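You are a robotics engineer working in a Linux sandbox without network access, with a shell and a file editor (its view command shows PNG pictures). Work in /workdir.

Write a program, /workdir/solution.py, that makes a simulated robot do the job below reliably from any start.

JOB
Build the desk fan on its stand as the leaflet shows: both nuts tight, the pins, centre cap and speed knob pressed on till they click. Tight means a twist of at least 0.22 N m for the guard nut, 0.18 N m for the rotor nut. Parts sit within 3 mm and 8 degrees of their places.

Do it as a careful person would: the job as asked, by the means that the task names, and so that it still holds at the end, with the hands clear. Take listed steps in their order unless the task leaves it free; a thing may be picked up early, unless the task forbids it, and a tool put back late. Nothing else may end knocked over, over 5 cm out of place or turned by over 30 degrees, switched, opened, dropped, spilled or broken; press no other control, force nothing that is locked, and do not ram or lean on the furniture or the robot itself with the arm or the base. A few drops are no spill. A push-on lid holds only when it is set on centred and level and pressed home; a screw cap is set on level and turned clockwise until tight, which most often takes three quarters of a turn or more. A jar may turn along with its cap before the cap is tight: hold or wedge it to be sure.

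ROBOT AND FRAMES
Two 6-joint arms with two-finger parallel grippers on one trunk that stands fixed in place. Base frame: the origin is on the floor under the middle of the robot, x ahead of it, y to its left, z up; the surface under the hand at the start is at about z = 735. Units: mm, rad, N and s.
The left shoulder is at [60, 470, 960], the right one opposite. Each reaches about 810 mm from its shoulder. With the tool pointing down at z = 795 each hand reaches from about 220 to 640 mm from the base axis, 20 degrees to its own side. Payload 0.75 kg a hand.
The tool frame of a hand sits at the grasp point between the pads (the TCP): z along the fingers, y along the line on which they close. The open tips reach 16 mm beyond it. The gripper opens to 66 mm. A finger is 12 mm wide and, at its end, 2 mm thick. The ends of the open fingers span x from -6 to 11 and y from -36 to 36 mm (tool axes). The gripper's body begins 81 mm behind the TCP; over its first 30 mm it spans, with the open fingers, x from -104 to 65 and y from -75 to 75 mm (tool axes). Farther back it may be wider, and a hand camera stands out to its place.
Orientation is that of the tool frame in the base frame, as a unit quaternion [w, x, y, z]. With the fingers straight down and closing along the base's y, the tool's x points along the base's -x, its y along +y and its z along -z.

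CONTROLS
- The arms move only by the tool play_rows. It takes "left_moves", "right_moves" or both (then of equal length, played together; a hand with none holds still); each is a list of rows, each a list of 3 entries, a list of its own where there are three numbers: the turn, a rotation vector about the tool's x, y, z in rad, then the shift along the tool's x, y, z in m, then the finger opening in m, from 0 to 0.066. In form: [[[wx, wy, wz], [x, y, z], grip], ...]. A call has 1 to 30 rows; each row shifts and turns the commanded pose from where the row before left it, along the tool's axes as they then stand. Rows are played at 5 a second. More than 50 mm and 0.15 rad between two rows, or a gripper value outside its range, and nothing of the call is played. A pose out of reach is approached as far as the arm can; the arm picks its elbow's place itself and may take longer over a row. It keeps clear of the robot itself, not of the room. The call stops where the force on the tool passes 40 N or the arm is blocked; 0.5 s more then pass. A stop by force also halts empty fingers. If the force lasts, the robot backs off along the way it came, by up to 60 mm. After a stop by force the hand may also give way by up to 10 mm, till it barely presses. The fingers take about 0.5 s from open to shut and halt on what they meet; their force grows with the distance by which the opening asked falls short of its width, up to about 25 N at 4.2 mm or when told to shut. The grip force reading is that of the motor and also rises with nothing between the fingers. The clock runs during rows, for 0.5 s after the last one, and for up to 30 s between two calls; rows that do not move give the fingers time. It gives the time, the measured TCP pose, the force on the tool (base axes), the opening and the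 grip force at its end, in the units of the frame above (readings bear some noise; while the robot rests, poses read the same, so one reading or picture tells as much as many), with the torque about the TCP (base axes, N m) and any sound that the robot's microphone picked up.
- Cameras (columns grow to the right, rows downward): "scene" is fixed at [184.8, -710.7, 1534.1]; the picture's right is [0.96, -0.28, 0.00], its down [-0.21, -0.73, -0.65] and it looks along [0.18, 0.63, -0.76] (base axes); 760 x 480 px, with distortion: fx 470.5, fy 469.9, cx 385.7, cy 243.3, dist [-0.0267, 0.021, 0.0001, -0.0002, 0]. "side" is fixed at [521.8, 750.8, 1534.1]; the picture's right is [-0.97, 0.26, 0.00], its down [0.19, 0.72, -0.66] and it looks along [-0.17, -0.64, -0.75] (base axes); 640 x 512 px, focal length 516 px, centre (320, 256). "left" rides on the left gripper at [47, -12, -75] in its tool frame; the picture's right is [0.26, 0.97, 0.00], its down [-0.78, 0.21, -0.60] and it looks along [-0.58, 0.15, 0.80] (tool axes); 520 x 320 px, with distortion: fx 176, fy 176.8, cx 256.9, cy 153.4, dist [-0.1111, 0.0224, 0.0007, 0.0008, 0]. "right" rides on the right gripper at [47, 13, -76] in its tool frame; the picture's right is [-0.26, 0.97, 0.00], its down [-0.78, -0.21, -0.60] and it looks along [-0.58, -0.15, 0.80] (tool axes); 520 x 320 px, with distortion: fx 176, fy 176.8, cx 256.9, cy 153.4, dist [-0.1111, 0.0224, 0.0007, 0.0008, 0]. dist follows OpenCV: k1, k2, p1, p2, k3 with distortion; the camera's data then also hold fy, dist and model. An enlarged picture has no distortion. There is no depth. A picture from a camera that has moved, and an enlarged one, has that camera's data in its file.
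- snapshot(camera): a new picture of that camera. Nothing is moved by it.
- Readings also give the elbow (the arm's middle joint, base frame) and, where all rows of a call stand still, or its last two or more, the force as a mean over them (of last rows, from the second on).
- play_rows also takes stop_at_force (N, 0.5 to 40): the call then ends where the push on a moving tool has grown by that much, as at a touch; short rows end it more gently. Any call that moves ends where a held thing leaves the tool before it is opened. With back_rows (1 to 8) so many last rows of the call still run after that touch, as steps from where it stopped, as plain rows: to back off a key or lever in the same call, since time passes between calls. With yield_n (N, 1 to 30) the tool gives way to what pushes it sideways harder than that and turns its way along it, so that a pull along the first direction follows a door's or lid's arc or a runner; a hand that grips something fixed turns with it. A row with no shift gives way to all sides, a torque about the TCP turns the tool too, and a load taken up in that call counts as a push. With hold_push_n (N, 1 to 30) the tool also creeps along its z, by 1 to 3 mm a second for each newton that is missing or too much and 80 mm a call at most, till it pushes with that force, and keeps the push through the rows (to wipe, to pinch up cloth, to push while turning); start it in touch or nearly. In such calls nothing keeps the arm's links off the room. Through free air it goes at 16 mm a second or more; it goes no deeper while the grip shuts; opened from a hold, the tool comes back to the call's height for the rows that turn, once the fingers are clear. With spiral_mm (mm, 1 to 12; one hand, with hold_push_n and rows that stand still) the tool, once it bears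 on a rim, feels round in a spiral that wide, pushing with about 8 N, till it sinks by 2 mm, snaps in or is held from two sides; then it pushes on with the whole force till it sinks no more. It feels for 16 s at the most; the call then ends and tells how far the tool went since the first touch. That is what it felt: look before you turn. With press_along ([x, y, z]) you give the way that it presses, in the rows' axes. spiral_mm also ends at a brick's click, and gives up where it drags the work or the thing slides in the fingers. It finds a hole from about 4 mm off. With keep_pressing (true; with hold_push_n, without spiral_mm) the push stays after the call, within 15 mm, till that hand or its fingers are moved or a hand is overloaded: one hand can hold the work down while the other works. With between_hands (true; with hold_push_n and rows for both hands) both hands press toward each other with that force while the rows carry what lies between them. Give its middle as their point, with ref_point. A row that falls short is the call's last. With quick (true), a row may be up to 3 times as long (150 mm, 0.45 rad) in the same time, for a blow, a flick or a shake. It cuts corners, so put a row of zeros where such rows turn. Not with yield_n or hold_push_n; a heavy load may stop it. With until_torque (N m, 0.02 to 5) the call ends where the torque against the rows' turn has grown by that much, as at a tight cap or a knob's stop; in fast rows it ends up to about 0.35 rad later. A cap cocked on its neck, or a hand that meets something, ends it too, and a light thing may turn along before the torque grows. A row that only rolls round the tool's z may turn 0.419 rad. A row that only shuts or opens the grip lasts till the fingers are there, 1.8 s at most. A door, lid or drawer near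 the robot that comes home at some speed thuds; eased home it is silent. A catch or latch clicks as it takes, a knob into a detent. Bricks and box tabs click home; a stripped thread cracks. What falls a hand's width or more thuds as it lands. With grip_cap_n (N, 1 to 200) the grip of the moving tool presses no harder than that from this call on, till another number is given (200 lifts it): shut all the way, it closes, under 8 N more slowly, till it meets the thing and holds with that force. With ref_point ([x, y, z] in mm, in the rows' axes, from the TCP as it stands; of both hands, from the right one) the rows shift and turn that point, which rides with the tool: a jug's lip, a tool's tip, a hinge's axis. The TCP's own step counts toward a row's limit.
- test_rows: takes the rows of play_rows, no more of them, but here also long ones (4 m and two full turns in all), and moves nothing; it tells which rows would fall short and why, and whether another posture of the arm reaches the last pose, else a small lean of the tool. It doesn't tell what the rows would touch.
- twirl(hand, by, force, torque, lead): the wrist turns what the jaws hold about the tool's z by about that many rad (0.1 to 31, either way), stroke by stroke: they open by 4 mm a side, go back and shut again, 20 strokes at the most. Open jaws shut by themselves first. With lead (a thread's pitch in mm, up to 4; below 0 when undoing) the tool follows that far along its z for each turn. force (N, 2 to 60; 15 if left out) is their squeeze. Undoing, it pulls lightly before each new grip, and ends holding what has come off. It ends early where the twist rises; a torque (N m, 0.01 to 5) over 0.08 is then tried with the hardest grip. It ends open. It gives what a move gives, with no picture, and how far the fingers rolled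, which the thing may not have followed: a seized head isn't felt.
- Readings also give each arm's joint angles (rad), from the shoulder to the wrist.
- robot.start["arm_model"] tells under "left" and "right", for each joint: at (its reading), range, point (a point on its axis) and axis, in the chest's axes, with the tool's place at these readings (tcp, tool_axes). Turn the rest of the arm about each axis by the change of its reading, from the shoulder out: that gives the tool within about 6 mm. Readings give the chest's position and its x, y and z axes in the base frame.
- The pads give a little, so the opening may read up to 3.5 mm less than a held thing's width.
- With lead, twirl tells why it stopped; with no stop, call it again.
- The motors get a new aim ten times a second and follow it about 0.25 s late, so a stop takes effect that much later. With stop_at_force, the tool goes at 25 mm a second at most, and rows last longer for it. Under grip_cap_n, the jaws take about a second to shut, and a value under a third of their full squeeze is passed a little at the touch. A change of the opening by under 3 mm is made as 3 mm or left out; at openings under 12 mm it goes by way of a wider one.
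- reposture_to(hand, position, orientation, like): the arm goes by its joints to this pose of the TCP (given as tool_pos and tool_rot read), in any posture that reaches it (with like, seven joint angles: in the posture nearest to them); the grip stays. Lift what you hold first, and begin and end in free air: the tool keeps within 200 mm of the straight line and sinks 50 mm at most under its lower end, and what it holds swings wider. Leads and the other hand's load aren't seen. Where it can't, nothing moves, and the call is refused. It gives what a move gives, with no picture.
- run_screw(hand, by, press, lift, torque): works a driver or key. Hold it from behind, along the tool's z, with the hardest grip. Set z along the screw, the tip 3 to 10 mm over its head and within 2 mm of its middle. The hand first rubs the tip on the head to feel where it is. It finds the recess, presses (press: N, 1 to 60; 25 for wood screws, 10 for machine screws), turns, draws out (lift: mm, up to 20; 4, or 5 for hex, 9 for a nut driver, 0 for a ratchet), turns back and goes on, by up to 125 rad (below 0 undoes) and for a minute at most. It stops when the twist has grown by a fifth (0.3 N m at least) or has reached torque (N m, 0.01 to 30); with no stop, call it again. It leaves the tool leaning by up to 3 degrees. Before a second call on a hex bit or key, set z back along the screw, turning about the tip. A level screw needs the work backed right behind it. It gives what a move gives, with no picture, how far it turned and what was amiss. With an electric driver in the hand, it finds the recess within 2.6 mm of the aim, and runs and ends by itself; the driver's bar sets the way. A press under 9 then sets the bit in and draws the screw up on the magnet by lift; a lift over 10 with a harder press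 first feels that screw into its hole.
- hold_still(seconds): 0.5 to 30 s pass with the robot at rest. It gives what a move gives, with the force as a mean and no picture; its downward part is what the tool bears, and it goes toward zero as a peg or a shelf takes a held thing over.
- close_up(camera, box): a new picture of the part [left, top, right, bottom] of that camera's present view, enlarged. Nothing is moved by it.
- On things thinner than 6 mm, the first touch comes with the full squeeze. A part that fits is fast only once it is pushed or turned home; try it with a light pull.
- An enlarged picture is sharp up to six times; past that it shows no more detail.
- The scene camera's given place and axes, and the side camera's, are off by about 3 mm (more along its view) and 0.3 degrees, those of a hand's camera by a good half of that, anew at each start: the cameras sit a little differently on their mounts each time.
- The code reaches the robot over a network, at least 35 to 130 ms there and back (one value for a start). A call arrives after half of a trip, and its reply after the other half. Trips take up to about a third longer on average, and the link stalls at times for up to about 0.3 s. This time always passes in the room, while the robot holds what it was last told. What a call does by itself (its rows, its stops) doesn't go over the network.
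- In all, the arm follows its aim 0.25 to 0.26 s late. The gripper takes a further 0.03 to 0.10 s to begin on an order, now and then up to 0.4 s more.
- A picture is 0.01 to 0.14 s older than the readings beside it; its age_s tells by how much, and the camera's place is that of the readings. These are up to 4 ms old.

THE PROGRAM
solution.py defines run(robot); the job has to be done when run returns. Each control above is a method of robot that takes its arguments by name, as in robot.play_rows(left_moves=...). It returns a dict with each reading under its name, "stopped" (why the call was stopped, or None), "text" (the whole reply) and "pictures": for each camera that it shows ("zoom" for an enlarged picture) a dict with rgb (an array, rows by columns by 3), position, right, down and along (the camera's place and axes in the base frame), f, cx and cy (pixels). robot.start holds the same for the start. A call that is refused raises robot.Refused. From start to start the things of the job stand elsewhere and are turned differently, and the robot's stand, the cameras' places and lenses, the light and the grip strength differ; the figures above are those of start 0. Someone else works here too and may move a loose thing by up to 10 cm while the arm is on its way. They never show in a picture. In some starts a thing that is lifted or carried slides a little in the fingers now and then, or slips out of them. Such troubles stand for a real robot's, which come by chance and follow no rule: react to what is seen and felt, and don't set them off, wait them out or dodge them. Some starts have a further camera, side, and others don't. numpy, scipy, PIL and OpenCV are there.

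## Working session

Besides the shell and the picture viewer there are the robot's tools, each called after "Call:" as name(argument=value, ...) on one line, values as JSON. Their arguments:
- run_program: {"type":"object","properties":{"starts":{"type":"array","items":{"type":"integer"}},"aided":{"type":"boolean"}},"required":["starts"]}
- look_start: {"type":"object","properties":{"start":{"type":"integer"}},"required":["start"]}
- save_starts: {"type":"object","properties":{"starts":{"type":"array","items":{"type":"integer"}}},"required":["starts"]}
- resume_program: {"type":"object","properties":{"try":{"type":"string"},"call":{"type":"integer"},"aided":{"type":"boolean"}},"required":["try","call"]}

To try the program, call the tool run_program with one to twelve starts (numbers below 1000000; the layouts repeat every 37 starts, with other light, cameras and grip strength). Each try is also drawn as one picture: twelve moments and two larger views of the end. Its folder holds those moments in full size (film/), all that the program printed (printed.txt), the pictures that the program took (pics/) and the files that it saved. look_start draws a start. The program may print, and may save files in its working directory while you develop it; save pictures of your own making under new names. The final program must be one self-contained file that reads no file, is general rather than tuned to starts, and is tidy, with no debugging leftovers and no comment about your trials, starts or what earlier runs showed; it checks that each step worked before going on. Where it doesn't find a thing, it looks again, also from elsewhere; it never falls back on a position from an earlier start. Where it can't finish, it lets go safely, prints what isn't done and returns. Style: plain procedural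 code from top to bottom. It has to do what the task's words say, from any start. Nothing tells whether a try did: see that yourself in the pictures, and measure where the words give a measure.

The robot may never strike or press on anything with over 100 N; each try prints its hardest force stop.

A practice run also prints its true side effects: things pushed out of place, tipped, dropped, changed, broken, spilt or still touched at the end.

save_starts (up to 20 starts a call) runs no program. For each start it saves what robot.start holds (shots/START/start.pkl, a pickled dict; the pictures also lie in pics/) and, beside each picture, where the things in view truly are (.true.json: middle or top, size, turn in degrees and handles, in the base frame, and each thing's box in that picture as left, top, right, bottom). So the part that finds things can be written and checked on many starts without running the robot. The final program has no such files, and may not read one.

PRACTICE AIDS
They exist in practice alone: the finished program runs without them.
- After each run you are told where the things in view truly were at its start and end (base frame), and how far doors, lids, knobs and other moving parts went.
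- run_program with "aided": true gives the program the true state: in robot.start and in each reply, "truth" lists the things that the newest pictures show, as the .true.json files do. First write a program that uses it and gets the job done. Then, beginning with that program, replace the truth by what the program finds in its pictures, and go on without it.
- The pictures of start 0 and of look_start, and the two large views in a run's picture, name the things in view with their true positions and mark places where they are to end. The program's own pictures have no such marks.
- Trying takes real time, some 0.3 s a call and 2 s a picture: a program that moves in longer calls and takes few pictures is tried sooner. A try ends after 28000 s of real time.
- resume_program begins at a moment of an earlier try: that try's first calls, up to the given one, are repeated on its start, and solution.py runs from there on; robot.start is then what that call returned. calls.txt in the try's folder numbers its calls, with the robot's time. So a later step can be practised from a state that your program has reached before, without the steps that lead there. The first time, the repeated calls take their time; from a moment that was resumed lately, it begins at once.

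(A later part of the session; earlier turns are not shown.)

Call:
run_program(starts=[0,1,2,3,7,9,18,19,116,117,115,49], aided=true)

```text
start 0: the program ran to its end; ended at 1303 s after 1545 calls; force stops 0; side effects: none; picture: runs/033_start0/film.png
truly, at the start (base frame, mm): fan stand middle [450.0, 25.0, 818.0], turned -94.0 degrees; rear guard middle [512.0, 266.0, 757.0], turned -5.0 degrees; brass spacer middle [333.0, 172.0, 740.0], turned -119.0 degrees; rotor hub middle [255.0, 195.0, 744.0], turned -121.0 degrees; fan blade middle [299.0, -197.0, 748.0], turned 170.0 degrees; fan blade middle [242.0, -32.0, 748.0], turned 174.0 degrees; fan blade middle [267.0, -298.0, 748.0], turned 94.0 degrees; fan blade middle [345.0, -300.0, 748.0], turned -135.0 degrees; hub cover middle [338.0, 239.0, 742.0], turned 80.0 degrees; front guard middle [502.0, -240.0, 768.0], turned 81.0 degrees; guard nut middle [270.0, 80.0, 741.0], turned -67.0 degrees; rotor nut middle [401.0, 478.0, 745.0], turned -86.0 degrees; guard pin middle [356.0, -120.0, 742.0], turned -12.0 degrees; guard pin middle [294.0, -439.0, 742.0], turned -80.0 degrees; guard pin middle [223.0, -367.0, 742.0], turned -114.0 degrees; guard pin middle [453.0, -434.0, 742.0], turned -142.0 degrees
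truly, at the end (base frame, mm): fan stand middle [299.0, 33.0, 818.0], turned -165.0 degrees; rear guard middle [308.0, 0.0, 852.0], turned -75.0 degrees; brass spacer middle [307.0, -1.0, 851.0], turned -117.0 degrees; rotor hub middle [308.0, -1.0, 865.0], turned -79.0 degrees; fan blade middle [313.0, -46.0, 873.0], turned -77.0 degrees; fan blade middle [262.0, -4.0, 873.0], turned -170.0 degrees; fan blade middle [303.0, 45.0, 873.0], turned 103.0 degrees; fan blade middle [353.0, 5.0, 873.0], turned 13.0 degrees; hub cover middle [308.0, 0.0, 881.0], turned 51.0 degrees; front guard middle [309.0, 0.0, 904.0], turned 105.0 degrees; guard nut middle [308.0, -1.0, 839.0], turned -86.0 degrees; rotor nut middle [308.0, -1.0, 899.0], turned -157.0 degrees; guard pin middle [221.0, 50.0, 880.0], turned -152.0 degrees; guard pin middle [259.0, -87.0, 880.0], turned -89.0 degrees; guard pin middle [395.0, -49.0, 880.0], turned -69.0 degrees; guard pin middle [358.0, 87.0, 880.0], turned -68.0 degrees
The fan is built.

start 1: the program ran to its end; ended at 1572 s after 1715 calls; force stops 1, the hardest at 40 N; side effects: none; picture: runs/033_start1/film.png
truly, at the start (base frame, mm): fan stand middle [563.0, 5.0, 818.0], turned -94.0 degrees; rear guard middle [598.0, 238.0, 757.0], turned -178.0 degrees; brass spacer middle [421.0, 55.0, 740.0], turned 115.0 degrees; rotor hub middle [344.0, 97.0, 744.0], turned -32.0 degrees; fan blade middle [402.0, -41.0, 748.0], turned -60.0 degrees; fan blade middle [322.0, 224.0, 748.0], turned 57.0 degrees; fan blade middle [301.0, -136.0, 748.0], turned -115.0 degrees; fan blade middle [422.0, -186.0, 748.0], turned -120.0 degrees; hub cover middle [339.0, 381.0, 742.0], turned -36.0 degrees; front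 guard middle [570.0, -220.0, 768.0], turned 90.0 degrees; guard nut middle [411.0, 188.0, 741.0], turned 56.0 degrees; rotor nut middle [315.0, 519.0, 745.0], turned -102.0 degrees; guard pin middle [511.0, -407.0, 742.0], turned 23.0 degrees; guard pin middle [325.0, -52.0, 742.0], turned -45.0 degrees; guard pin middle [574.0, -95.0, 742.0], turned -106.0 degrees; guard pin middle [356.0, -207.0, 742.0], turned -86.0 degrees
truly, at the end (base frame, mm): fan stand middle [352.0, 181.0, 818.0], turned 156.0 degrees; rear guard middle [338.0, 148.0, 852.0], turned 157.0 degrees; brass spacer middle [338.0, 149.0, 851.0], turned 129.0 degrees; rotor hub middle [338.0, 149.0, 865.0], turned -28.0 degrees; fan blade middle [313.0, 110.0, 873.0], turned -116.0 degrees; fan blade middle [363.0, 187.0, 873.0], turned 64.0 degrees; fan blade middle [376.0, 123.0, 873.0], turned -28.0 degrees; fan blade middle [300.0, 174.0, 873.0], turned 154.0 degrees; hub cover middle [338.0, 148.0, 881.0], turned 178.0 degrees; front guard middle [338.0, 148.0, 904.0], turned 67.0 degrees; guard nut middle [338.0, 149.0, 839.0], turned 42.0 degrees; rotor nut middle [338.0, 149.0, 899.0], turned -177.0 degrees; guard pin middle [245.0, 111.0, 881.0], turned -144.0 degrees; guard pin middle [302.0, 241.0, 880.0], turned 110.0 degrees; guard pin middle [375.0, 55.0, 881.0], turned -74.0 degrees; guard pin middle [431.0, 185.0, 880.0], turned 21.0 degrees
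The fan is built.

start 2: the program ran to its end; ended at 1410 s after 1670 calls; force stops 0; side effects: none; picture: runs/033_start2/film.png
truly, at the start (base frame, mm): fan stand middle [624.0, 99.0, 818.0], turned -88.0 degrees; rear guard middle [638.0, 331.0, 757.0], turned -91.0 degrees; brass spacer middle [378.0, 455.0, 740.0], turned 153.0 degrees; rotor hub middle [400.0, 558.0, 744.0], turned -123.0 degrees; fan blade middle [483.0, -55.0, 748.0], turned -69.0 degrees; fan blade middle [414.0, 107.0, 748.0], turned -34.0 degrees; fan blade middle [393.0, -151.0, 748.0], turned 148.0 degrees; fan blade middle [484.0, -177.0, 748.0], turned -105.0 degrees; hub cover middle [434.0, 215.0, 742.0], turned 47.0 degrees; front guard middle [683.0, -150.0, 768.0], turned -10.0 degrees; guard nut middle [465.0, 342.0, 741.0], turned -19.0 degrees; rotor nut middle [476.0, 441.0, 745.0], turned -23.0 degrees; guard pin middle [558.0, -351.0, 742.0], turned 150.0 degrees; guard pin middle [391.0, -2.0, 742.0], turned 45.0 degrees; guard pin middle [550.0, -9.0, 742.0], turned 61.0 degrees; guard pin middle [609.0, -287.0, 742.0], turned 164.0 degrees
truly, at the end (base frame, mm): fan stand middle [440.0, 181.0, 818.0], turned 158.0 degrees; rear guard middle [427.0, 149.0, 852.0], turned -112.0 degrees; brass spacer middle [427.0, 149.0, 851.0], turned 129.0 degrees; rotor hub middle [427.0, 149.0, 865.0], turned 153.0 degrees; fan blade middle [403.0, 110.0, 873.0], turned -115.0 degrees; fan blade middle [388.0, 173.0, 873.0], turned 155.0 degrees; fan blade middle [451.0, 188.0, 873.0], turned 65.0 degrees; fan blade middle [465.0, 123.0, 873.0], turned -28.0 degrees; hub cover middle [427.0, 148.0, 881.0], turned 30.0 degrees; front guard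 middle [426.0, 149.0, 904.0], turned -22.0 degrees; guard nut middle [427.0, 149.0, 839.0], turned -55.0 degrees; rotor nut middle [427.0, 149.0, 899.0], turned -72.0 degrees; guard pin middle [466.0, 57.0, 881.0], turned -69.0 degrees; guard pin middle [388.0, 241.0, 880.0], turned 113.0 degrees; guard pin middle [335.0, 110.0, 880.0], turned -157.0 degrees; guard pin middle [519.0, 188.0, 880.0], turned 41.0 degrees
The fan is built.

start 3: the program ran to its end; ended at 1676 s after 1901 calls; force stops 0; side effects: none; picture: runs/033_start3/film.png
truly, at the start (base frame, mm): fan stand middle [552.0, 16.0, 818.0], turned -102.0 degrees; rear guard middle [588.0, 244.0, 757.0], turned -90.0 degrees; brass spacer middle [493.0, -114.0, 740.0], turned -95.0 degrees; rotor hub middle [307.0, 154.0, 744.0], turned 88.0 degrees; fan blade middle [327.0, 16.0, 748.0], turned -17.0 degrees; fan blade middle [336.0, -99.0, 748.0], turned 9.0 degrees; fan blade middle [263.0, -195.0, 748.0], turned 88.0 degrees; fan blade middle [383.0, -226.0, 748.0], turned 41.0 degrees; hub cover middle [341.0, 327.0, 742.0], turned -105.0 degrees; front guard middle [552.0, -277.0, 768.0], turned -3.0 degrees; guard nut middle [394.0, 98.0, 741.0], turned -178.0 degrees; rotor nut middle [389.0, 224.0, 745.0], turned 58.0 degrees; guard pin middle [409.0, -301.0, 742.0], turned -111.0 degrees; guard pin middle [508.0, -436.0, 742.0], turned 148.0 degrees; guard pin middle [268.0, -311.0, 742.0], turned -7.0 degrees; guard pin middle [294.0, -275.0, 742.0], turned -80.0 degrees
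truly, at the end (base frame, mm): fan stand middle [372.0, 65.0, 818.0], turned -109.0 degrees; rear guard middle [405.0, 54.0, 852.0], turned -109.0 degrees; brass spacer middle [405.0, 53.0, 851.0], turned -102.0 degrees; rotor hub middle [405.0, 54.0, 865.0], turned 66.0 degrees; fan blade middle [428.0, 93.0, 873.0], turned 66.0 degrees; fan blade middle [365.0, 76.0, 873.0], turned 156.0 degrees; fan blade middle [382.0, 14.0, 873.0], turned -114.0 degrees; fan blade middle [445.0, 32.0, 873.0], turned -23.0 degrees; hub cover middle [405.0, 53.0, 881.0], turned -33.0 degrees; front guard middle [406.0, 54.0, 904.0], turned 71.0 degrees; guard nut middle [405.0, 54.0, 839.0], turned 162.0 degrees; rotor nut middle [405.0, 54.0, 899.0], turned -119.0 degrees; guard pin middle [361.0, 144.0, 880.0], turned 63.0 degrees; guard pin middle [495.0, 98.0, 880.0], turned 35.0 degrees; guard pin middle [315.0, 10.0, 880.0], turned 170.0 degrees; guard pin middle [449.0, -36.0, 881.0], turned -62.0 degrees
The fan is built.

start 7: the program ran to its end; ended at 1641 s after 1837 calls; force stops 0; side effects: none; picture: runs/033_start7/film.png
truly, at the start (base frame, mm): fan stand middle [574.0, -161.0, 818.0], turned -77.0 degrees; rear guard middle [656.0, 176.0, 757.0], turned 112.0 degrees; brass spacer middle [336.0, -68.0, 740.0], turned 141.0 degrees; rotor hub middle [625.0, -18.0, 744.0], turned 131.0 degrees; fan blade middle [383.0, -149.0, 748.0], turned 56.0 degrees; fan blade middle [456.0, -314.0, 748.0], turned -164.0 degrees; fan blade middle [300.0, -440.0, 748.0], turned 68.0 degrees; fan blade middle [430.0, -425.0, 748.0], turned -85.0 degrees; hub cover middle [342.0, 98.0, 742.0], turned -51.0 degrees; front guard middle [586.0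, -459.0, 768.0], turned 2.0 degrees; guard nut middle [260.0, -6.0, 741.0], turned 62.0 degrees; rotor nut middle [516.0, 18.0, 745.0], turned -13.0 degrees; guard pin middle [355.0, -255.0, 742.0], turned -176.0 degrees; guard pin middle [452.0, -486.0, 742.0], turned 11.0 degrees; guard pin middle [374.0, -468.0, 742.0], turned 39.0 degrees; guard pin middle [348.0, -505.0, 742.0], turned 176.0 degrees
truly, at the end (base frame, mm): fan stand middle [404.0, -137.0, 818.0], turned 16.0 degrees; rear guard middle [395.0, -102.0, 852.0], turned 17.0 degrees; brass spacer middle [395.0, -103.0, 851.0], turned 84.0 degrees; rotor hub middle [394.0, -103.0, 865.0], turned 102.0 degrees; fan blade middle [440.0, -99.0, 873.0], turned 10.0 degrees; fan blade middle [348.0, -108.0, 873.0], turned -168.0 degrees; fan blade middle [389.0, -58.0, 873.0], turned 103.0 degrees; fan blade middle [398.0, -149.0, 873.0], turned -79.0 degrees; hub cover middle [394.0, -104.0, 881.0], turned -65.0 degrees; front guard middle [394.0, -101.0, 904.0], turned -163.0 degrees; guard nut middle [394.0, -103.0, 839.0], turned 27.0 degrees; rotor nut middle [394.0, -103.0, 899.0], turned -101.0 degrees; guard pin middle [483.0, -150.0, 880.0], turned -31.0 degrees; guard pin middle [442.0, -14.0, 880.0], turned 81.0 degrees; guard pin middle [307.0, -55.0, 880.0], turned 174.0 degrees; guard pin middle [347.0, -190.0, 880.0], turned -64.0 degrees
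The fan is built.

start 9: the program ran to its end; ended at 1545 s after 1723 calls; force stops 0; side effects: none; picture: runs/033_start9/film.png
truly, at the start (base frame, mm): fan stand middle [535.0, 23.0, 818.0], turned -13.0 degrees; rear guard middle [673.0, 284.0, 757.0], turned -176.0 degrees; brass spacer middle [409.0, -67.0, 740.0], turned -65.0 degrees; rotor hub middle [490.0, 313.0, 744.0], turned 31.0 degrees; fan blade middle [385.0, 1.0, 748.0], turned -19.0 degrees; fan blade middle [356.0, -301.0, 748.0], turned -21.0 degrees; fan blade middle [644.0, -409.0, 748.0], turned 1.0 degrees; fan blade middle [437.0, -217.0, 748.0], turned -114.0 degrees; hub cover middle [467.0, 218.0, 742.0], turned 153.0 degrees; front guard middle [599.0, -250.0, 768.0], turned -87.0 degrees; guard nut middle [401.0, 76.0, 741.0], turned 97.0 degrees; rotor nut middle [448.0, 410.0, 745.0], turned 32.0 degrees; guard pin middle [382.0, -121.0, 742.0], turned -51.0 degrees; guard pin middle [440.0, -277.0, 742.0], turned 2.0 degrees; guard pin middle [318.0, -380.0, 742.0], turned 106.0 degrees; guard pin middle [427.0, -332.0, 742.0], turned -113.0 degrees
truly, at the end (base frame, mm): fan stand middle [388.0, 99.0, 818.0], turned -22.0 degrees; rear guard middle [401.0, 131.0, 852.0], turned 69.0 degrees; brass spacer middle [401.0, 131.0, 851.0], turned -58.0 degrees; rotor hub middle [401.0, 132.0, 865.0], turned -26.0 degrees; fan blade middle [361.0, 155.0, 873.0], turned 155.0 degrees; fan blade middle [377.0, 92.0, 873.0], turned -115.0 degrees; fan blade middle [425.0, 171.0, 873.0], turned 64.0 degrees; fan blade middle [440.0, 107.0, 873.0], turned -27.0 degrees; hub cover middle [401.0, 131.0, 881.0], turned 155.0 degrees; front guard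 middle [402.0, 131.0, 904.0], turned -111.0 degrees; guard nut middle [401.0, 132.0, 839.0], turned 108.0 degrees; rotor nut middle [401.0, 132.0, 899.0], turned -9.0 degrees; guard pin middle [310.0, 91.0, 880.0], turned -162.0 degrees; guard pin middle [493.0, 171.0, 880.0], turned 25.0 degrees; guard pin middle [361.0, 223.0, 880.0], turned 105.0 degrees; guard pin middle [441.0, 39.0, 880.0], turned -74.0 degrees
The fan is built.

start 18: the program ran to its end; ended at 1488 s after 1694 calls; force stops 0; side effects: none; picture: runs/033_start18/film.png
truly, at the start (base frame, mm): fan stand middle [586.0, 30.0, 818.0], turned -5.0 degrees; rear guard middle [552.0, 413.0, 757.0], turned 114.0 degrees; brass spacer middle [277.0, 318.0, 740.0], turned -82.0 degrees; rotor hub middle [369.0, 289.0, 744.0], turned 65.0 degrees; fan blade middle [377.0, 15.0, 748.0], turned -176.0 degrees; fan blade middle [392.0, 104.0, 748.0], turned 99.0 degrees; fan blade middle [457.0, -3.0, 748.0], turned 68.0 degrees; fan blade middle [336.0, -97.0, 748.0], turned 24.0 degrees; hub cover middle [360.0, 382.0, 742.0], turned 135.0 degrees; front guard middle [565.0, -277.0, 768.0], turned 82.0 degrees; guard nut middle [254.0, 182.0, 741.0], turned 127.0 degrees; rotor nut middle [357.0, 488.0, 745.0], turned 177.0 degrees; guard pin middle [432.0, -261.0, 742.0], turned 95.0 degrees; guard pin middle [517.0, -114.0, 742.0], turned -74.0 degrees; guard pin middle [380.0, -373.0, 742.0], turned -127.0 degrees; guard pin middle [305.0, -236.0, 742.0], turned -46.0 degrees
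truly, at the end (base frame, mm): fan stand middle [397.0, 77.0, 818.0], turned -17.0 degrees; rear guard middle [407.0, 110.0, 852.0], turned 163.0 degrees; brass spacer middle [408.0, 110.0, 851.0], turned 16.0 degrees; rotor hub middle [408.0, 110.0, 865.0], turned -22.0 degrees; fan blade middle [387.0, 70.0, 873.0], turned -111.0 degrees; fan blade middle [367.0, 131.0, 873.0], turned 160.0 degrees; fan blade middle [429.0, 151.0, 873.0], turned 68.0 degrees; fan blade middle [448.0, 88.0, 873.0], turned -23.0 degrees; hub cover middle [408.0, 110.0, 881.0], turned 104.0 degrees; front guard middle [407.0, 109.0, 904.0], turned 73.0 degrees; guard nut middle [408.0, 110.0, 839.0], turned 110.0 degrees; rotor nut middle [408.0, 110.0, 899.0], turned 117.0 degrees; guard pin middle [454.0, 21.0, 880.0], turned -95.0 degrees; guard pin middle [361.0, 198.0, 880.0], turned 81.0 degrees; guard pin middle [342.0, -108.0, 748.0], turned -16.0 degrees; guard pin middle [319.0, 63.0, 880.0], turned -150.0 degrees
Stopped because the pin 4 is not where it was. Not done: pin 4, cap.

start 19: the program ran to its end; ended at 1194 s after 1338 calls; force stops 2, the hardest at 40 N; side effects: df pin0 is still touched; picture: runs/033_start19/film.png
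truly, at the start (base frame, mm): fan stand middle [594.0, 84.0, 818.0], turned 91.0 degrees; rear guard middle [602.0, 326.0, 757.0], turned -99.0 degrees; brass spacer middle [419.0, 34.0, 740.0], turned 114.0 degrees; rotor hub middle [439.0, 113.0, 744.0], turned 39.0 degrees; fan blade middle [297.0, -126.0, 748.0], turned -49.0 degrees; fan blade middle [327.0, -21.0, 748.0], turned 93.0 degrees; fan blade middle [287.0, 156.0, 748.0], turned -75.0 degrees; fan blade middle [403.0, -181.0, 748.0], turned 148.0 degrees; hub cover middle [302.0, 322.0, 742.0], turned 79.0 degrees; front guard middle [565.0, -123.0, 768.0], turned -102.0 degrees; guard nut middle [419.0, 344.0, 741.0], turned -118.0 degrees; rotor nut middle [416.0, 549.0, 745.0], turned -173.0 degrees; guard pin middle [420.0, -79.0, 742.0], turned -134.0 degrees; guard pin middle [298.0, -240.0, 742.0], turned -56.0 degrees; guard pin middle [584.0, -261.0, 742.0], turned 0.0 degrees; guard pin middle [349.0, -342.0, 742.0], turned 137.0 degrees
truly, at the end (base frame, mm): fan stand middle [415.0, 145.0, 818.0], turned 75.0 degrees; rear guard middle [381.0, 154.0, 852.0], turned -104.0 degrees; brass spacer middle [381.0, 154.0, 851.0], turned 140.0 degrees; rotor hub middle [381.0, 154.0, 865.0], turned 71.0 degrees; fan blade middle [362.0, 112.0, 873.0], turned -109.0 degrees; fan blade middle [339.0, 172.0, 873.0], turned 162.0 degrees; fan blade middle [423.0, 134.0, 873.0], turned -19.0 degrees; fan blade middle [400.0, 196.0, 873.0], turned 71.0 degrees; hub cover middle [381.0, 153.0, 881.0], turned 59.0 degrees; front guard middle [382.0, 155.0, 904.0], turned -14.0 degrees; guard nut middle [381.0, 154.0, 839.0], turned -147.0 degrees; rotor nut middle [381.0, 154.0, 899.0], turned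 112.0 degrees; guard pin middle [442.0, 47.0, 1141.0], turned -68.0 degrees; guard pin middle [298.0, -240.0, 742.0], turned -56.0 degrees; guard pin middle [584.0, -261.0, 742.0], turned 0.0 degrees; guard pin middle [349.0, -342.0, 742.0], turned 137.0 degrees
Stopped because no room to put the pin 1 down. Not done: pin 1, pin 2, pin 3, pin 4, cap.
The hands could not be drawn back: no room to put the pin 1 down.

start 116: the program ran to its end; ended at 1439 s after 1594 calls; force stops 0; side effects: none; picture: runs/033_start116/film.png
truly, at the start (base frame, mm): fan stand middle [463.0, 79.0, 818.0], turned -89.0 degrees; rear guard middle [539.0, 296.0, 757.0], turned -178.0 degrees; brass spacer middle [512.0, 511.0, 740.0], turned 9.0 degrees; rotor hub middle [310.0, 401.0, 744.0], turned 155.0 degrees; fan blade middle [325.0, -45.0, 748.0], turned 80.0 degrees; fan blade middle [604.0, -52.0, 748.0], turned -14.0 degrees; fan blade middle [292.0, -176.0, 748.0], turned -85.0 degrees; fan blade middle [514.0, -346.0, 748.0], turned -74.0 degrees; hub cover middle [270.0, 230.0, 742.0], turned 150.0 degrees; front guard middle [535.0, -190.0, 768.0], turned -90.0 degrees; guard nut middle [305.0, 102.0, 741.0], turned -175.0 degrees; rotor nut middle [385.0, 225.0, 745.0], turned 25.0 degrees; guard pin middle [383.0, -144.0, 742.0], turned 20.0 degrees; guard pin middle [347.0, -259.0, 742.0], turned -177.0 degrees; guard pin middle [290.0, -248.0, 742.0], turned -139.0 degrees; guard pin middle [414.0, -42.0, 742.0], turned -26.0 degrees
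truly, at the end (base frame, mm): fan stand middle [367.0, 25.0, 818.0], turned 81.0 degrees; rear guard middle [332.0, 30.0, 852.0], turned 171.0 degrees; brass spacer middle [332.0, 30.0, 851.0], turned -93.0 degrees; rotor hub middle [332.0, 30.0, 865.0], turned -14.0 degrees; fan blade middle [376.0, 16.0, 873.0], turned -12.0 degrees; fan blade middle [347.0, 74.0, 873.0], turned 78.0 degrees; fan blade middle [289.0, 47.0, 873.0], turned 165.0 degrees; fan blade middle [318.0, -13.0, 873.0], turned -102.0 degrees; hub cover middle [333.0, 31.0, 881.0], turned 122.0 degrees; front guard middle [332.0, 30.0, 904.0], turned -99.0 degrees; guard nut middle [332.0, 30.0, 839.0], turned -176.0 degrees; rotor nut middle [332.0, 30.0, 899.0], turned -10.0 degrees; guard pin middle [391.0, -52.0, 880.0], turned -54.0 degrees; guard pin middle [251.0, -29.0, 881.0], turned -115.0 degrees; guard pin middle [414.0, 88.0, 880.0], turned 61.0 degrees; guard pin middle [274.0, 111.0, 881.0], turned -109.0 degrees
The fan is built.

start 117: the program ran to its end; ended at 1557 s after 1665 calls; force stops 0; side effects: none; picture: runs/033_start117/film.png
truly, at the start (base frame, mm): fan stand middle [509.0, 18.0, 818.0], turned -176.0 degrees; rear guard middle [539.0, 385.0, 757.0], turned -54.0 degrees; brass spacer middle [291.0, 405.0, 740.0], turned 42.0 degrees; rotor hub middle [355.0, 95.0, 744.0], turned -124.0 degrees; fan blade middle [366.0, -1.0, 748.0], turned -42.0 degrees; fan blade middle [291.0, 5.0, 748.0], turned -89.0 degrees; fan blade middle [374.0, -103.0, 748.0], turned 67.0 degrees; fan blade middle [388.0, -230.0, 748.0], turned -91.0 degrees; hub cover middle [356.0, 261.0, 742.0], turned -48.0 degrees; front guard middle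 [538.0, -195.0, 768.0], turned -87.0 degrees; guard nut middle [264.0, 164.0, 741.0], turned 76.0 degrees; rotor nut middle [291.0, 493.0, 745.0], turned -65.0 degrees; guard pin middle [485.0, -332.0, 742.0], turned -141.0 degrees; guard pin middle [277.0, -265.0, 742.0], turned 145.0 degrees; guard pin middle [392.0, -395.0, 742.0], turned 47.0 degrees; guard pin middle [601.0, -326.0, 742.0], turned -176.0 degrees
truly, at the end (base frame, mm): fan stand middle [408.0, 84.0, 818.0], turned 176.0 degrees; rear guard middle [405.0, 49.0, 852.0], turned -94.0 degrees; brass spacer middle [405.0, 49.0, 851.0], turned -135.0 degrees; rotor hub middle [405.0, 49.0, 865.0], turned -98.0 degrees; fan blade middle [450.0, 39.0, 873.0], turned -7.0 degrees; fan blade middle [415.0, 94.0, 873.0], turned 84.0 degrees; fan blade middle [361.0, 60.0, 873.0], turned 172.0 degrees; fan blade middle [394.0, 4.0, 873.0], turned -99.0 degrees; hub cover middle [404.0, 49.0, 881.0], turned -71.0 degrees; front guard middle [404.0, 49.0, 904.0], turned -94.0 degrees; guard nut middle [405.0, 49.0, 839.0], turned 19.0 degrees; rotor nut middle [405.0, 49.0, 899.0], turned -128.0 degrees; guard pin middle [470.0, -26.0, 880.0], turned -63.0 degrees; guard pin middle [329.0, -16.0, 880.0], turned -170.0 degrees; guard pin middle [480.0, 114.0, 881.0], turned 65.0 degrees; guard pin middle [339.0, 125.0, 880.0], turned 138.0 degrees
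The fan is built.

start 115: the program ran to its end; ended at 1424 s after 1651 calls; force stops 0; side effects: none; picture: runs/033_start115/film.png
truly, at the start (base frame, mm): fan stand middle [500.0, 28.0, 818.0], turned 95.0 degrees; rear guard middle [672.0, 306.0, 757.0], turned -103.0 degrees; brass spacer middle [314.0, -29.0, 740.0], turned -163.0 degrees; rotor hub middle [300.0, 203.0, 744.0], turned -81.0 degrees; fan blade middle [291.0, -184.0, 748.0], turned 80.0 degrees; fan blade middle [386.0, -192.0, 748.0], turned -117.0 degrees; fan blade middle [301.0, -273.0, 748.0], turned 104.0 degrees; fan blade middle [327.0, 49.0, 748.0], turned -128.0 degrees; hub cover middle [394.0, 168.0, 742.0], turned -167.0 degrees; front guard middle [542.0, -205.0, 768.0], turned -179.0 degrees; guard nut middle [320.0, 130.0, 741.0], turned -90.0 degrees; rotor nut middle [275.0, 423.0, 745.0], turned 71.0 degrees; guard pin middle [469.0, -335.0, 742.0], turned -42.0 degrees; guard pin middle [327.0, -343.0, 742.0], turned -26.0 degrees; guard pin middle [402.0, -260.0, 742.0], turned 114.0 degrees; guard pin middle [346.0, -98.0, 742.0], turned 10.0 degrees
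truly, at the end (base frame, mm): fan stand middle [377.0, 46.0, 818.0], turned 102.0 degrees; rear guard middle [343.0, 38.0, 852.0], turned -78.0 degrees; brass spacer middle [344.0, 39.0, 851.0], turned 167.0 degrees; rotor hub middle [343.0, 39.0, 865.0], turned -172.0 degrees; fan blade middle [344.0, -7.0, 873.0], turned -83.0 degrees; fan blade middle [341.0, 85.0, 873.0], turned 99.0 degrees; fan blade middle [297.0, 37.0, 873.0], turned -172.0 degrees; fan blade middle [389.0, 40.0, 873.0], turned 7.0 degrees; hub cover middle [342.0, 39.0, 881.0], turned 154.0 degrees; front guard middle [343.0, 38.0, 904.0], turned -167.0 degrees; guard nut middle [343.0, 39.0, 839.0], turned -13.0 degrees; rotor nut middle [343.0, 39.0, 899.0], turned 11.0 degrees; guard pin middle [289.0, -46.0, 880.0], turned -151.0 degrees; guard pin middle [427.0, -16.0, 880.0], turned -45.0 degrees; guard pin middle [259.0, 92.0, 880.0], turned -138.0 degrees; guard pin middle [397.0, 122.0, 880.0], turned 87.0 degrees
The fan is built.

start 49: the program ran to its end; ended at 1739 s after 1709 calls; force stops 1, the hardest at 40 N; side effects: none; picture: runs/033_start49/film.png
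truly, at the start (base frame, mm): fan stand middle [526.0, -4.0, 818.0], turned 73.0 degrees; rear guard middle [510.0, 221.0, 757.0], turned -80.0 degrees; brass spacer middle [336.0, 166.0, 740.0], turned -140.0 degrees; rotor hub middle [319.0, 459.0, 744.0], turned -73.0 degrees; fan blade middle [565.0, -392.0, 748.0], turned -7.0 degrees; fan blade middle [289.0, -304.0, 748.0], turned 7.0 degrees; fan blade middle [287.0, 6.0, 748.0], turned 154.0 degrees; fan blade middle [301.0, -77.0, 748.0], turned -166.0 degrees; hub cover middle [254.0, 317.0, 742.0], turned -73.0 degrees; front guard middle [523.0, -217.0, 768.0], turned -87.0 degrees; guard nut middle [327.0, 109.0, 741.0], turned -86.0 degrees; rotor nut middle [235.0, 136.0, 745.0], turned -85.0 degrees; guard pin middle [376.0, -297.0, 742.0], turned -139.0 degrees; guard pin middle [429.0, -414.0, 742.0], turned -45.0 degrees; guard pin middle [367.0, -134.0, 742.0], turned 153.0 degrees; guard pin middle [223.0, -370.0, 742.0], turned 37.0 degrees
truly, at the end (base frame, mm): fan stand middle [298.0, -44.0, 818.0], turned 161.0 degrees; rear guard middle [287.0, -77.0, 852.0], turned -109.0 degrees; brass spacer middle [286.0, -78.0, 851.0], turned 137.0 degrees; rotor hub middle [287.0, -78.0, 865.0], turned -23.0 degrees; fan blade middle [247.0, -55.0, 873.0], turned 157.0 degrees; fan blade middle [266.0, -118.0, 873.0], turned -111.0 degrees; fan blade middle [309.0, -38.0, 873.0], turned 66.0 degrees; fan blade middle [328.0, -99.0, 873.0], turned -21.0 degrees; hub cover middle [287.0, -77.0, 881.0], turned 4.0 degrees; front guard middle [286.0, -77.0, 904.0], turned -19.0 degrees; guard nut middle [287.0, -78.0, 839.0], turned -55.0 degrees; rotor nut middle [287.0, -78.0, 899.0],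 turned -34.0 degrees; guard pin middle [197.0, -121.0, 880.0], turned -117.0 degrees; guard pin middle [331.0, -167.0, 881.0], turned -75.0 degrees; guard pin middle [243.0, 12.0, 880.0], turned 135.0 degrees; guard pin middle [377.0, -33.0, 880.0], turned -61.0 degrees
The fan is built.
```

```bash
cd /workdir; cp -r dev/src dev/src_033; dev/T 033; cat dev/S dev/T
```

```text
## 033_start0 1303.0 c1545 end; real 2606 The fan is built.
 [stand ] 36.6 c66 SITE [486.2 22.01] -94 -> [312. 0.] -165 cost [18.49 inf 18.49] [1.06]
 [stand ] 36.6 c66 ASIDE blade 3 left cost 2.19 [503. 429. 735.]
 [stand ] 65.2 c84 ASIDE guard nut left cost 2.21 [600. 411. 735.]
 [rear guard] 183.5 c182 ASIDE spacer left cost 1.72 [475. 111. 735.]
 [pin 3] 1117.9 c1336 SEARCH pin 3 right 0.8532674884495477 64.0 [-1.05 0.31 -0.62 -0. -0. 0. ]
 [pin 4] 1222.5 c1431 SEARCH pin 4 left 0.5983489385332726 78.0 [ 0.07 10.72 -0.44 0. -0. -3.13]
## 033_start1 1571.7 c1715 end; real 3069 The fan is built.
 [stand ] 40.4 c66 SITE [600.06 3.47] -94 -> [367. 140.] 165 cost [23.37 inf 23.37] [4.14]
 [stand ] 40.4 c66 ASIDE hub left cost 1.78 [425. 336. 735.]
 [stand ] 66.7 c81 ASIDE guard nut left cost 1.76 [475. 411. 735.]
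 [stand ] 87.1 c100 ASIDE blade 2 left cost 1.96 [546. 457. 735.]
 [stand ] 112.0 c123 ASIDE spacer left cost 1.98 [475. 511. 735.]
 [stand ] 144.5 c144 ASIDE rear guard left cost inf [367. 140. 830.]
 [blade 3] 685.8 c750 < play_rows stopped in row 2 (right hand): the force on the tool passed its limit at 40 N (the readings are from after the stop)
 [pin 1] 1196.7 c1302 SEARCH pin 1 right 0.7828680360398549 66.0 [ 0.22 0.55 -0.42 0. -0. -0. ]
 [pin 3] 1340.1 c1460 SEARCH pin 3 right 0.7793327539373115 70.0 [-0.01 0.13 -0.18 0. 0. -0. ]
 [pin 4] 1439.6 c1557 SEARCH pin 4 right 0.8530188516485462 70.0 [-0. 0.18 -0.52 0. 0. -0. ]
## 033_start115 1424.0 c1651 end; real 3014 The fan is built.
 [stand ] 38.6 c65 SITE [464.79 25.07] 95 -> [345. 20.] 105 cost [24.43 inf 24.43] [0.38]
 [stand ] 38.6 c65 ASIDE blade 4 left cost 1.98 [521. 164. 735.]
 [stand ] 66.4 c80 ASIDE spacer left cost 1.80 [425. 236. 735.]
 [rear guard] 148.4 c156 ASIDE guard nut left cost 2.31 [499. 285. 735.]
 [rear guard] 171.3 c172 ASIDE cover left cost 1.70 [425. 336. 735.]
 [blade 4] 656.0 c780 SEARCH blade 4 left 0.18546647750238673 242.30865786510145 [ 5.44 71.88 1.89 -0. 0. 2.54]
 [blade 4] 656.0 c780 TROUBLE the blade 4 is not where it was
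 [pin 1] 1057.0 c1253 SEARCH pin 1 right 0.9188332076501236 72.0 [-0.02 -0.33 -0.99 -0. -0. -0. ]
 [pin 3] 1192.2 c1414 SEARCH pin 3 right 0.8048980353412885 66.0 [ 0.25 -1.05 -0.69 0. 0. -0. ]
## 033_start116 1438.7 c1594 end; real 2862 The fan is built.
 [stand ] 38.4 c66 SITE [496.49 79.52] -89 -> [341. 20.] 90 cost [20.08 inf 20.08] [1.]
 [stand ] 38.4 c66 ASIDE guard nut left cost 1.85 [375. 311. 735.]
 [stand ] 66.8 c82 ASIDE blade 4 right cost 2.39 [ 597. -348. 735.]
 [stand ] 91.5 c99 ASIDE pin 4 right cost 4.96 [ 376. -216. 741.]
 [stand ] 101.3 c102 SEARCH pin 4 right 0.8224922675672607 70.0 [-0.11 0.17 -0.37 0. 0. -0. ]
 [pin 2] 1115.4 c1264 SEARCH pin 2 right 0.90194489972359 68.0 [ 0.2 0.67 -0.6 0. -0. 0. ]
 [pin 3] 1184.0 c1342 SEARCH pin 3 right 0.8964890434601526 73.0 [-0.03 -0.03 -0.15 0. -0. -0. ]
## 033_start117 1556.9 c1665 end; real 2990 The fan is built.
 [stand ] 41.0 c64 SITE [513. -17.3] -176 -> [401. 60.] 180 cost [24.75 inf 24.75] [1.15]
 [stand ] 41.0 c64 ASIDE hub left cost 1.93 [450. 261. 735.]
 [stand ] 68.2 c80 ASIDE blade 4 left cost 2.20 [581. 257. 735.]
 [stand ] 91.2 c100 ASIDE knob left cost 1.64 [525. 211. 735.]
 [rear guard] 182.4 c182 ASIDE blade 1 left cost 2.73 [543. 234. 735.]
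 [pin 1] 1153.1 c1239 SEARCH pin 1 right 0.8625795919400988 67.0 [-0.42 0.86 -0.63 0. 0. 0. ]
 [pin 2] 1219.7 c1315 SEARCH pin 2 right 0.8938267617189453 70.0 [ 0.67 0.38 -1.29 -0. 0. -0. ]
 [pin 3] 1275.5 c1374 SEARCH pin 3 right 0.8828535947776129 70.0 [ 0.33 -0. -0.58 -0. 0. -0. ]
 [pin 3] 1305.2 c1391 SEARCH pin 3 left 0.6811881670005349 81.0 [-10.42 5.68 0.09 -0. 0. -3.14]
 [pin 4] 1410.5 c1492 SEARCH pin 4 left 0.901032731980526 68.0 [ 0.02 -0.09 -0.12 -0. -0. -0. ]
## 033_start18 1487.9 c1694 end; real 2860 Stopped because the pin 4 is not where it was. Not done: pin 4, cap.
 [stand ] 38.5 c63 SITE [593.29 61.86] -5 -> [408. 100.] -15 cost [21.15 inf 21.15] [2.21]
 [stand ] 38.5 c63 ASIDE blade 2 left cost 2.23 [529. 237. 735.]
 [stand ] 64.1 c79 ASIDE blade 4 left cost 2.93 [591. 285. 735.]
 [stand ] 83.0 c96 ASIDE knob right cost 2.09 [ 451. -115. 735.]
 [stand ] 107.2 c113 ASIDE blade 3 left cost 3.60 [475. 297. 735.]
 [rear guard] 197.6 c196 ASIDE guard nut left cost 2.83 [425. 511. 735.]
 [rear guard] 254.0 c246 TROUBLE the rear guard is not in the hand as it should be
 [pin 2] 1159.0 c1358 SEARCH pin 2 right 0.8726911414763896 67.0 [-0.29 0.38 -0.44 0. 0. 0. ]
 [pin 3] 1250.5 c1457 SEARCH pin 3 left 0.823922809569597 63.0 [ 0.09 -0. -0.06 0. 0. -0. ]
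 [pin 4] 1340.2 c1551 TROUBLE the right arm was stopped: stopped in row 30 (right hand): the held thing left the tool
 [pin 4] 1362.6 c1575 SEARCH pin 4 right 0.4288366700860658 66.0 [ 6.17 -9.72 0.06 -0. 0. 3.07]
 [pin 4] 1362.6 c1575 TROUBLE the pin 4 is not where it was
 [pin 4] 1385.6 c1599 SEARCH pin 4 right 0.3825684664348862 77.0 [ 6.07 -9.78 -0.15 0. -0. 2.95]
 [pin 4] 1385.6 c1599 TROUBLE the pin 4 is not where it was
## 033_start19 1194.0 c1338 end; real 2220 Stopped because no room to put the pin 1 down. Not done: pin 1, pin 2, pin 3, pin 4, cap.
 [stand ] 41.4 c66 SITE [559.55 80.01] 91 -> [400. 120.] 75 cost [22.61 inf 22.61] [1.2]
 [stand ] 41.4 c66 ASIDE hub left cost 1.91 [425. 436. 735.]
 [stand ] 72.3 c84 ASIDE cap left cost 1.83 [500. 486. 735.]
 [stand ] 95.0 c102 ASIDE spacer left cost 2.08 [575. 485. 735.]
 [rear guard] 193.2 c185 ASIDE blade 3 left cost 2.21 [621. 531. 735.]
 [pin 1] 1155.7 c1305 < play_rows stopped in row 5 (right hand): the force on the tool passed its limit at 40 N (the readings are from after the stop)
 [pin 1] 1155.7 c1305 TROUBLE the right arm was stopped: stopped in row 5 (right hand): the force on the tool passed its limit at 40 N (the readings a
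 [pin 1] 1182.0 c1328 < play_rows stopped in row 5 (left hand): the force on the tool passed its limit at 40 N (the readings are from after the stop)
 [pin 1] 1182.0 c1328 TROUBLE the left arm was stopped: stopped in row 5 (left hand): the force on the tool passed its limit at 40 N (the readings are
 [pin 1] 1184.3 c1330 TROUBLE no room to put the pin 1 down
 [pin 1] 1186.7 c1332 TROUBLE no room to put the pin 1 down
 [pin 1] 1189.1 c1334 TROUBLE no room to put the pin 1 down
 [pin 1] 1191.6 c1336 TROUBLE no room to put the pin 1 down
## 033_start2 1410.5 c1670 end; real 2813 The fan is built.
 [stand ] 40.2 c66 SITE [657.13 94.48] -88 -> [436. 140.] 165 cost [36.08 inf 36.08] [3.38]
 [stand ] 40.2 c66 ASIDE blade 3 left cost 1.99 [522. 491. 735.]
 [stand ] 50.8 c69 SEARCH blade 3 left 0.07786448801146513 105.5477272147525 [ 8.79 -15.9 0.07 0. 0. 1.3 ]
 [stand ] 50.8 c69 TROUBLE the blade 3 is not where it was
 [stand ] 60.2 c104 SITE [657.05 94.4 ] -88 -> [436. 140.] 165 cost [36.06 inf 36.06] [3.38]
 [stand ] 60.2 c104 ASIDE cover left cost 1.88 [550. 486. 735.]
 [stand ] 87.7 c120 ASIDE blade 3 left cost 2.40 [392. 357. 735.]
 [pin 1] 1018.5 c1227 SEARCH pin 1 right 0.8311044184850411 69.0 [ 0.23 -0.19 -0.29 -0. -0. -0. ]
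 [pin 2] 1113.4 c1324 SEARCH pin 2 left 0.8535936962514746 65.0 [ 1.07 -0.32 -0.9 0. 0. -0. ]
 [pin 3] 1181.3 c1402 SEARCH pin 3 left 0.8699943422142031 66.0 [-0.07 0.03 0.26 -0. 0. 0. ]
 [pin 3] 1206.4 c1419 SEARCH pin 3 left 0.8396587088394003 65.0 [ 0.35 -0.92 -0.69 0. 0. -0. ]
 [pin 4] 1269.5 c1500 SEARCH pin 4 right 0.7934574674366108 72.0 [-0.38 -0.44 0.27 -0. -0. -0. ]
 [pin 4] 1295.3 c1522 SEARCH pin 4 left 0.8674151223290875 65.0 [ 0.68 0.38 -0.15 0. 0. 0.01]
## 033_start3 1675.9 c1901 end; real 3234 The fan is built.
 [stand ] 39.5 c66 SITE [584.8 11.62] -102 -> [398. 60.] -90 cost [25.99 inf 25.99] [2.52]
 [stand ] 39.5 c66 ASIDE guard nut left cost 1.86 [500. 411. 735.]
 [stand ] 68.0 c83 ASIDE blade 3 left cost 2.46 [401. 268. 735.]
 [stand ] 86.1 c97 ASIDE hub left cost 2.03 [575. 461. 735.]
 [blade 2] 648.2 c719 TROUBLE the blade 2 is not in the hand as it should be
 [blade 2] 710.8 c801 TROUBLE the blade 2 is not in the hand as it should be
 [blade 2] 778.4 c877 TROUBLE the blade 2 is not in the hand as it should be
 [pin 3] 1435.3 c1645 SEARCH pin 3 right 0.8781270001332078 71.0 [ 0.08 0.08 -0.19 0. -0. -0. ]
 [pin 3] 1465.0 c1661 SEARCH pin 3 left 0.6711613771986185 82.0 [-6.9 8.78 0.03 -0. 0. -3.14]
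 [pin 4] 1537.6 c1742 SEARCH pin 4 right 0.8421120823819986 71.0 [-0.21 0.03 0.45 0. 0. 0.01]
 [pin 4] 1563.8 c1758 SEARCH pin 4 left 0.8457724893779588 66.0 [ 0.86 -0.44 -0.64 -0. -0. 0. ]
## 033_start49 1739.1 c1709 end; real 3288 The fan is built.
 [stand ] 42.0 c76 SITE [495.02 7.38] 73 -> [295. -60.] 180 cost [18.44 inf 18.44] [1.19]
 [stand ] 42.0 c76 ASIDE blade 1 right cost 1.95 [ 369. -238. 735.]
 [stand ] 76.0 c92 ASIDE blade 2 left cost 2.41 [579. 410. 735.]
 [stand ] 100.2 c109 ASIDE pin 3 right cost 5.16 [ 425. -341. 741.]
 [stand ] 130.0 c124 ASIDE guard nut right cost 3.69 [ 475. -364. 735.]
 [rear guard] 240.8 c209 ASIDE blade 1 right cost 2.09 [ 393. -238. 735.]
 [pin 3] 1455.0 c1455 SEARCH pin 3 right 0.8687536871974838 67.0 [ 0.35 -0.93 -0.72 -0. -0. 0. ]
 [pin 4] 1553.3 c1540 < play_rows stopped in row 1 (right hand): the force on the tool passed its limit at 40 N (the readings are from after the stop)
 [pin 4] 1553.3 c1540 TROUBLE the right arm was stopped: stopped in row 1 (right hand): the force on the tool passed its limit at 40 N (the readings a
 [pin 4] 1592.8 c1556 SEARCH pin 4 right 0.7797346909976342 88.0 [ 0.06 -0.01 -0.49 0. -0. 0. ]
 [pin 4] 1619.8 c1571 SEARCH pin 4 right 0.8239695572581359 64.0 [ 0.03 -0.84 -0.6 -0. -0. -0. ]
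## 033_start7 1640.8 c1837 end; real 3232 The fan is built.
 [stand ] 40.6 c65 SITE [ 611.38 -154.35] -77 -> [ 401. -100.] 15 cost [20.52 inf 20.52] [1.13]
 [stand ] 40.6 c65 ASIDE spacer right cost 1.78 [ 376. -315. 735.]
 [stand ] 67.8 c79 ASIDE blade 1 right cost 2.11 [ 598. -300. 735.]
 [rear guard] 167.4 c169 ASIDE pin 1 right cost 4.70 [ 325. -264. 741.]
 [rear guard] 174.3 c172 SEARCH pin 1 right 0.8114080959239334 70.0 [ 0.06 -0.03 -0.13 0. 0. 0. ]
 [rear guard] 188.2 c184 ASIDE hub right cost 7.75 [ 575. -189. 735.]
 [rear guard] 265.0 c254 TROUBLE the rear guard is not in the hand as it should be
 [blade 3] 749.4 c841 SEARCH blade 3 right 0.20633502430761122 284.015764646288 [11.23 -2.76 1.51 -0. -0. 1.12]
 [blade 3] 749.4 c841 TROUBLE the blade 3 is not where it was
 [front guard] 1209.2 c1359 < play_rows stopped in row 12 (right hand): the held thing left the tool
 [front guard] 1209.2 c1359 TROUBLE the right arm was stopped: stopped in row 12 (right hand): the held thing left the tool
 [pin 4] 1511.0 c1687 SEARCH pin 4 left 0.8457769595875276 69.0 [-0.11 -0.69 -0.49 -0. 0. -0. ]
## 033_start9 1544.5 c1723 end; real 3195 The fan is built.
 [stand ] 39.3 c65 SITE [542.24 58.08] -13 -> [409. 120.] -15 cost [29.77 inf 29.77] [1.15]
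 [stand ] 39.3 c65 ASIDE cap left cost 1.73 [400. 311. 735.]
 [stand ] 50.8 c68 SEARCH cap left 0.34318132478573976 77.74873734152916 [ 13.8 -40.15 -0.35 0. 0. -0. ]
 [stand ] 50.8 c68 TROUBLE the cap is not where it was
 [stand ] 59.9 c102 SITE [542.22 58.35] -13 -> [409. 120.] -15 cost [29.78 inf 29.78] [1.15]
 [stand ] 59.9 c102 ASIDE cap left cost 1.80 [401. 310. 735.]
 [stand ] 86.5 c118 ASIDE guard nut left cost 1.94 [525. 436. 735.]
 [stand ] 105.9 c134 ASIDE blade 2 left cost 2.59 [599. 447. 735.]
 [stand ] 159.2 c168 ASIDE cover left cost 2.26 [400. 461. 735.]
 [pin 1] 1155.9 c1289 SEARCH pin 1 right 0.8620000761820606 71.0 [ 0.28 0.34 -0.57 0. 0. -0.01]
 [pin 3] 1335.0 c1484 SEARCH pin 3 left 0.8490223745126891 67.0 [ 0.95 -0.69 -0.9 0. 0. -0.01]
#!/bin/bash
# S start from n: compact log
W=170 /workdir/dev/G $1 "${2:-SITE}" 3000 | sed 's/^ *[0-9.]* c[0-9]* //' | paste -sd' ' | sed 's/ \(=====\|PLAN\|ASIDE\|grip\|lined\|pushed\|bear\|spiral\|load\|DONE\|TROUBLE\|GONE\|  <\|NUT\|stroke\|  more\|twist\|down\)/\n\1/g' | cut -c1-190 | head -${3:-70}
#!/bin/bash
# T run: troubles per start
for d in /workdir/runs/$1_start*; do echo "## $(basename $d) $(tail -1 $d/log.txt | cut -c1-40) $(grep -v -e Warning -e '# dev' $d/printed.txt | head -1 | cut -c1-90)"
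awk '/=====/{s=$4" "$5} /TROUBLE|SEARCH|SITE|ASIDE|thud|crack|passed its limit|blocked|MISSING ..[a-z]/{print "  ["s"]",$0}' $d/log.txt | sed 's/; the commanded pose.*//; s/  */ /g' | cut -c1-${W:-150} | head -${N:-14}; done
```

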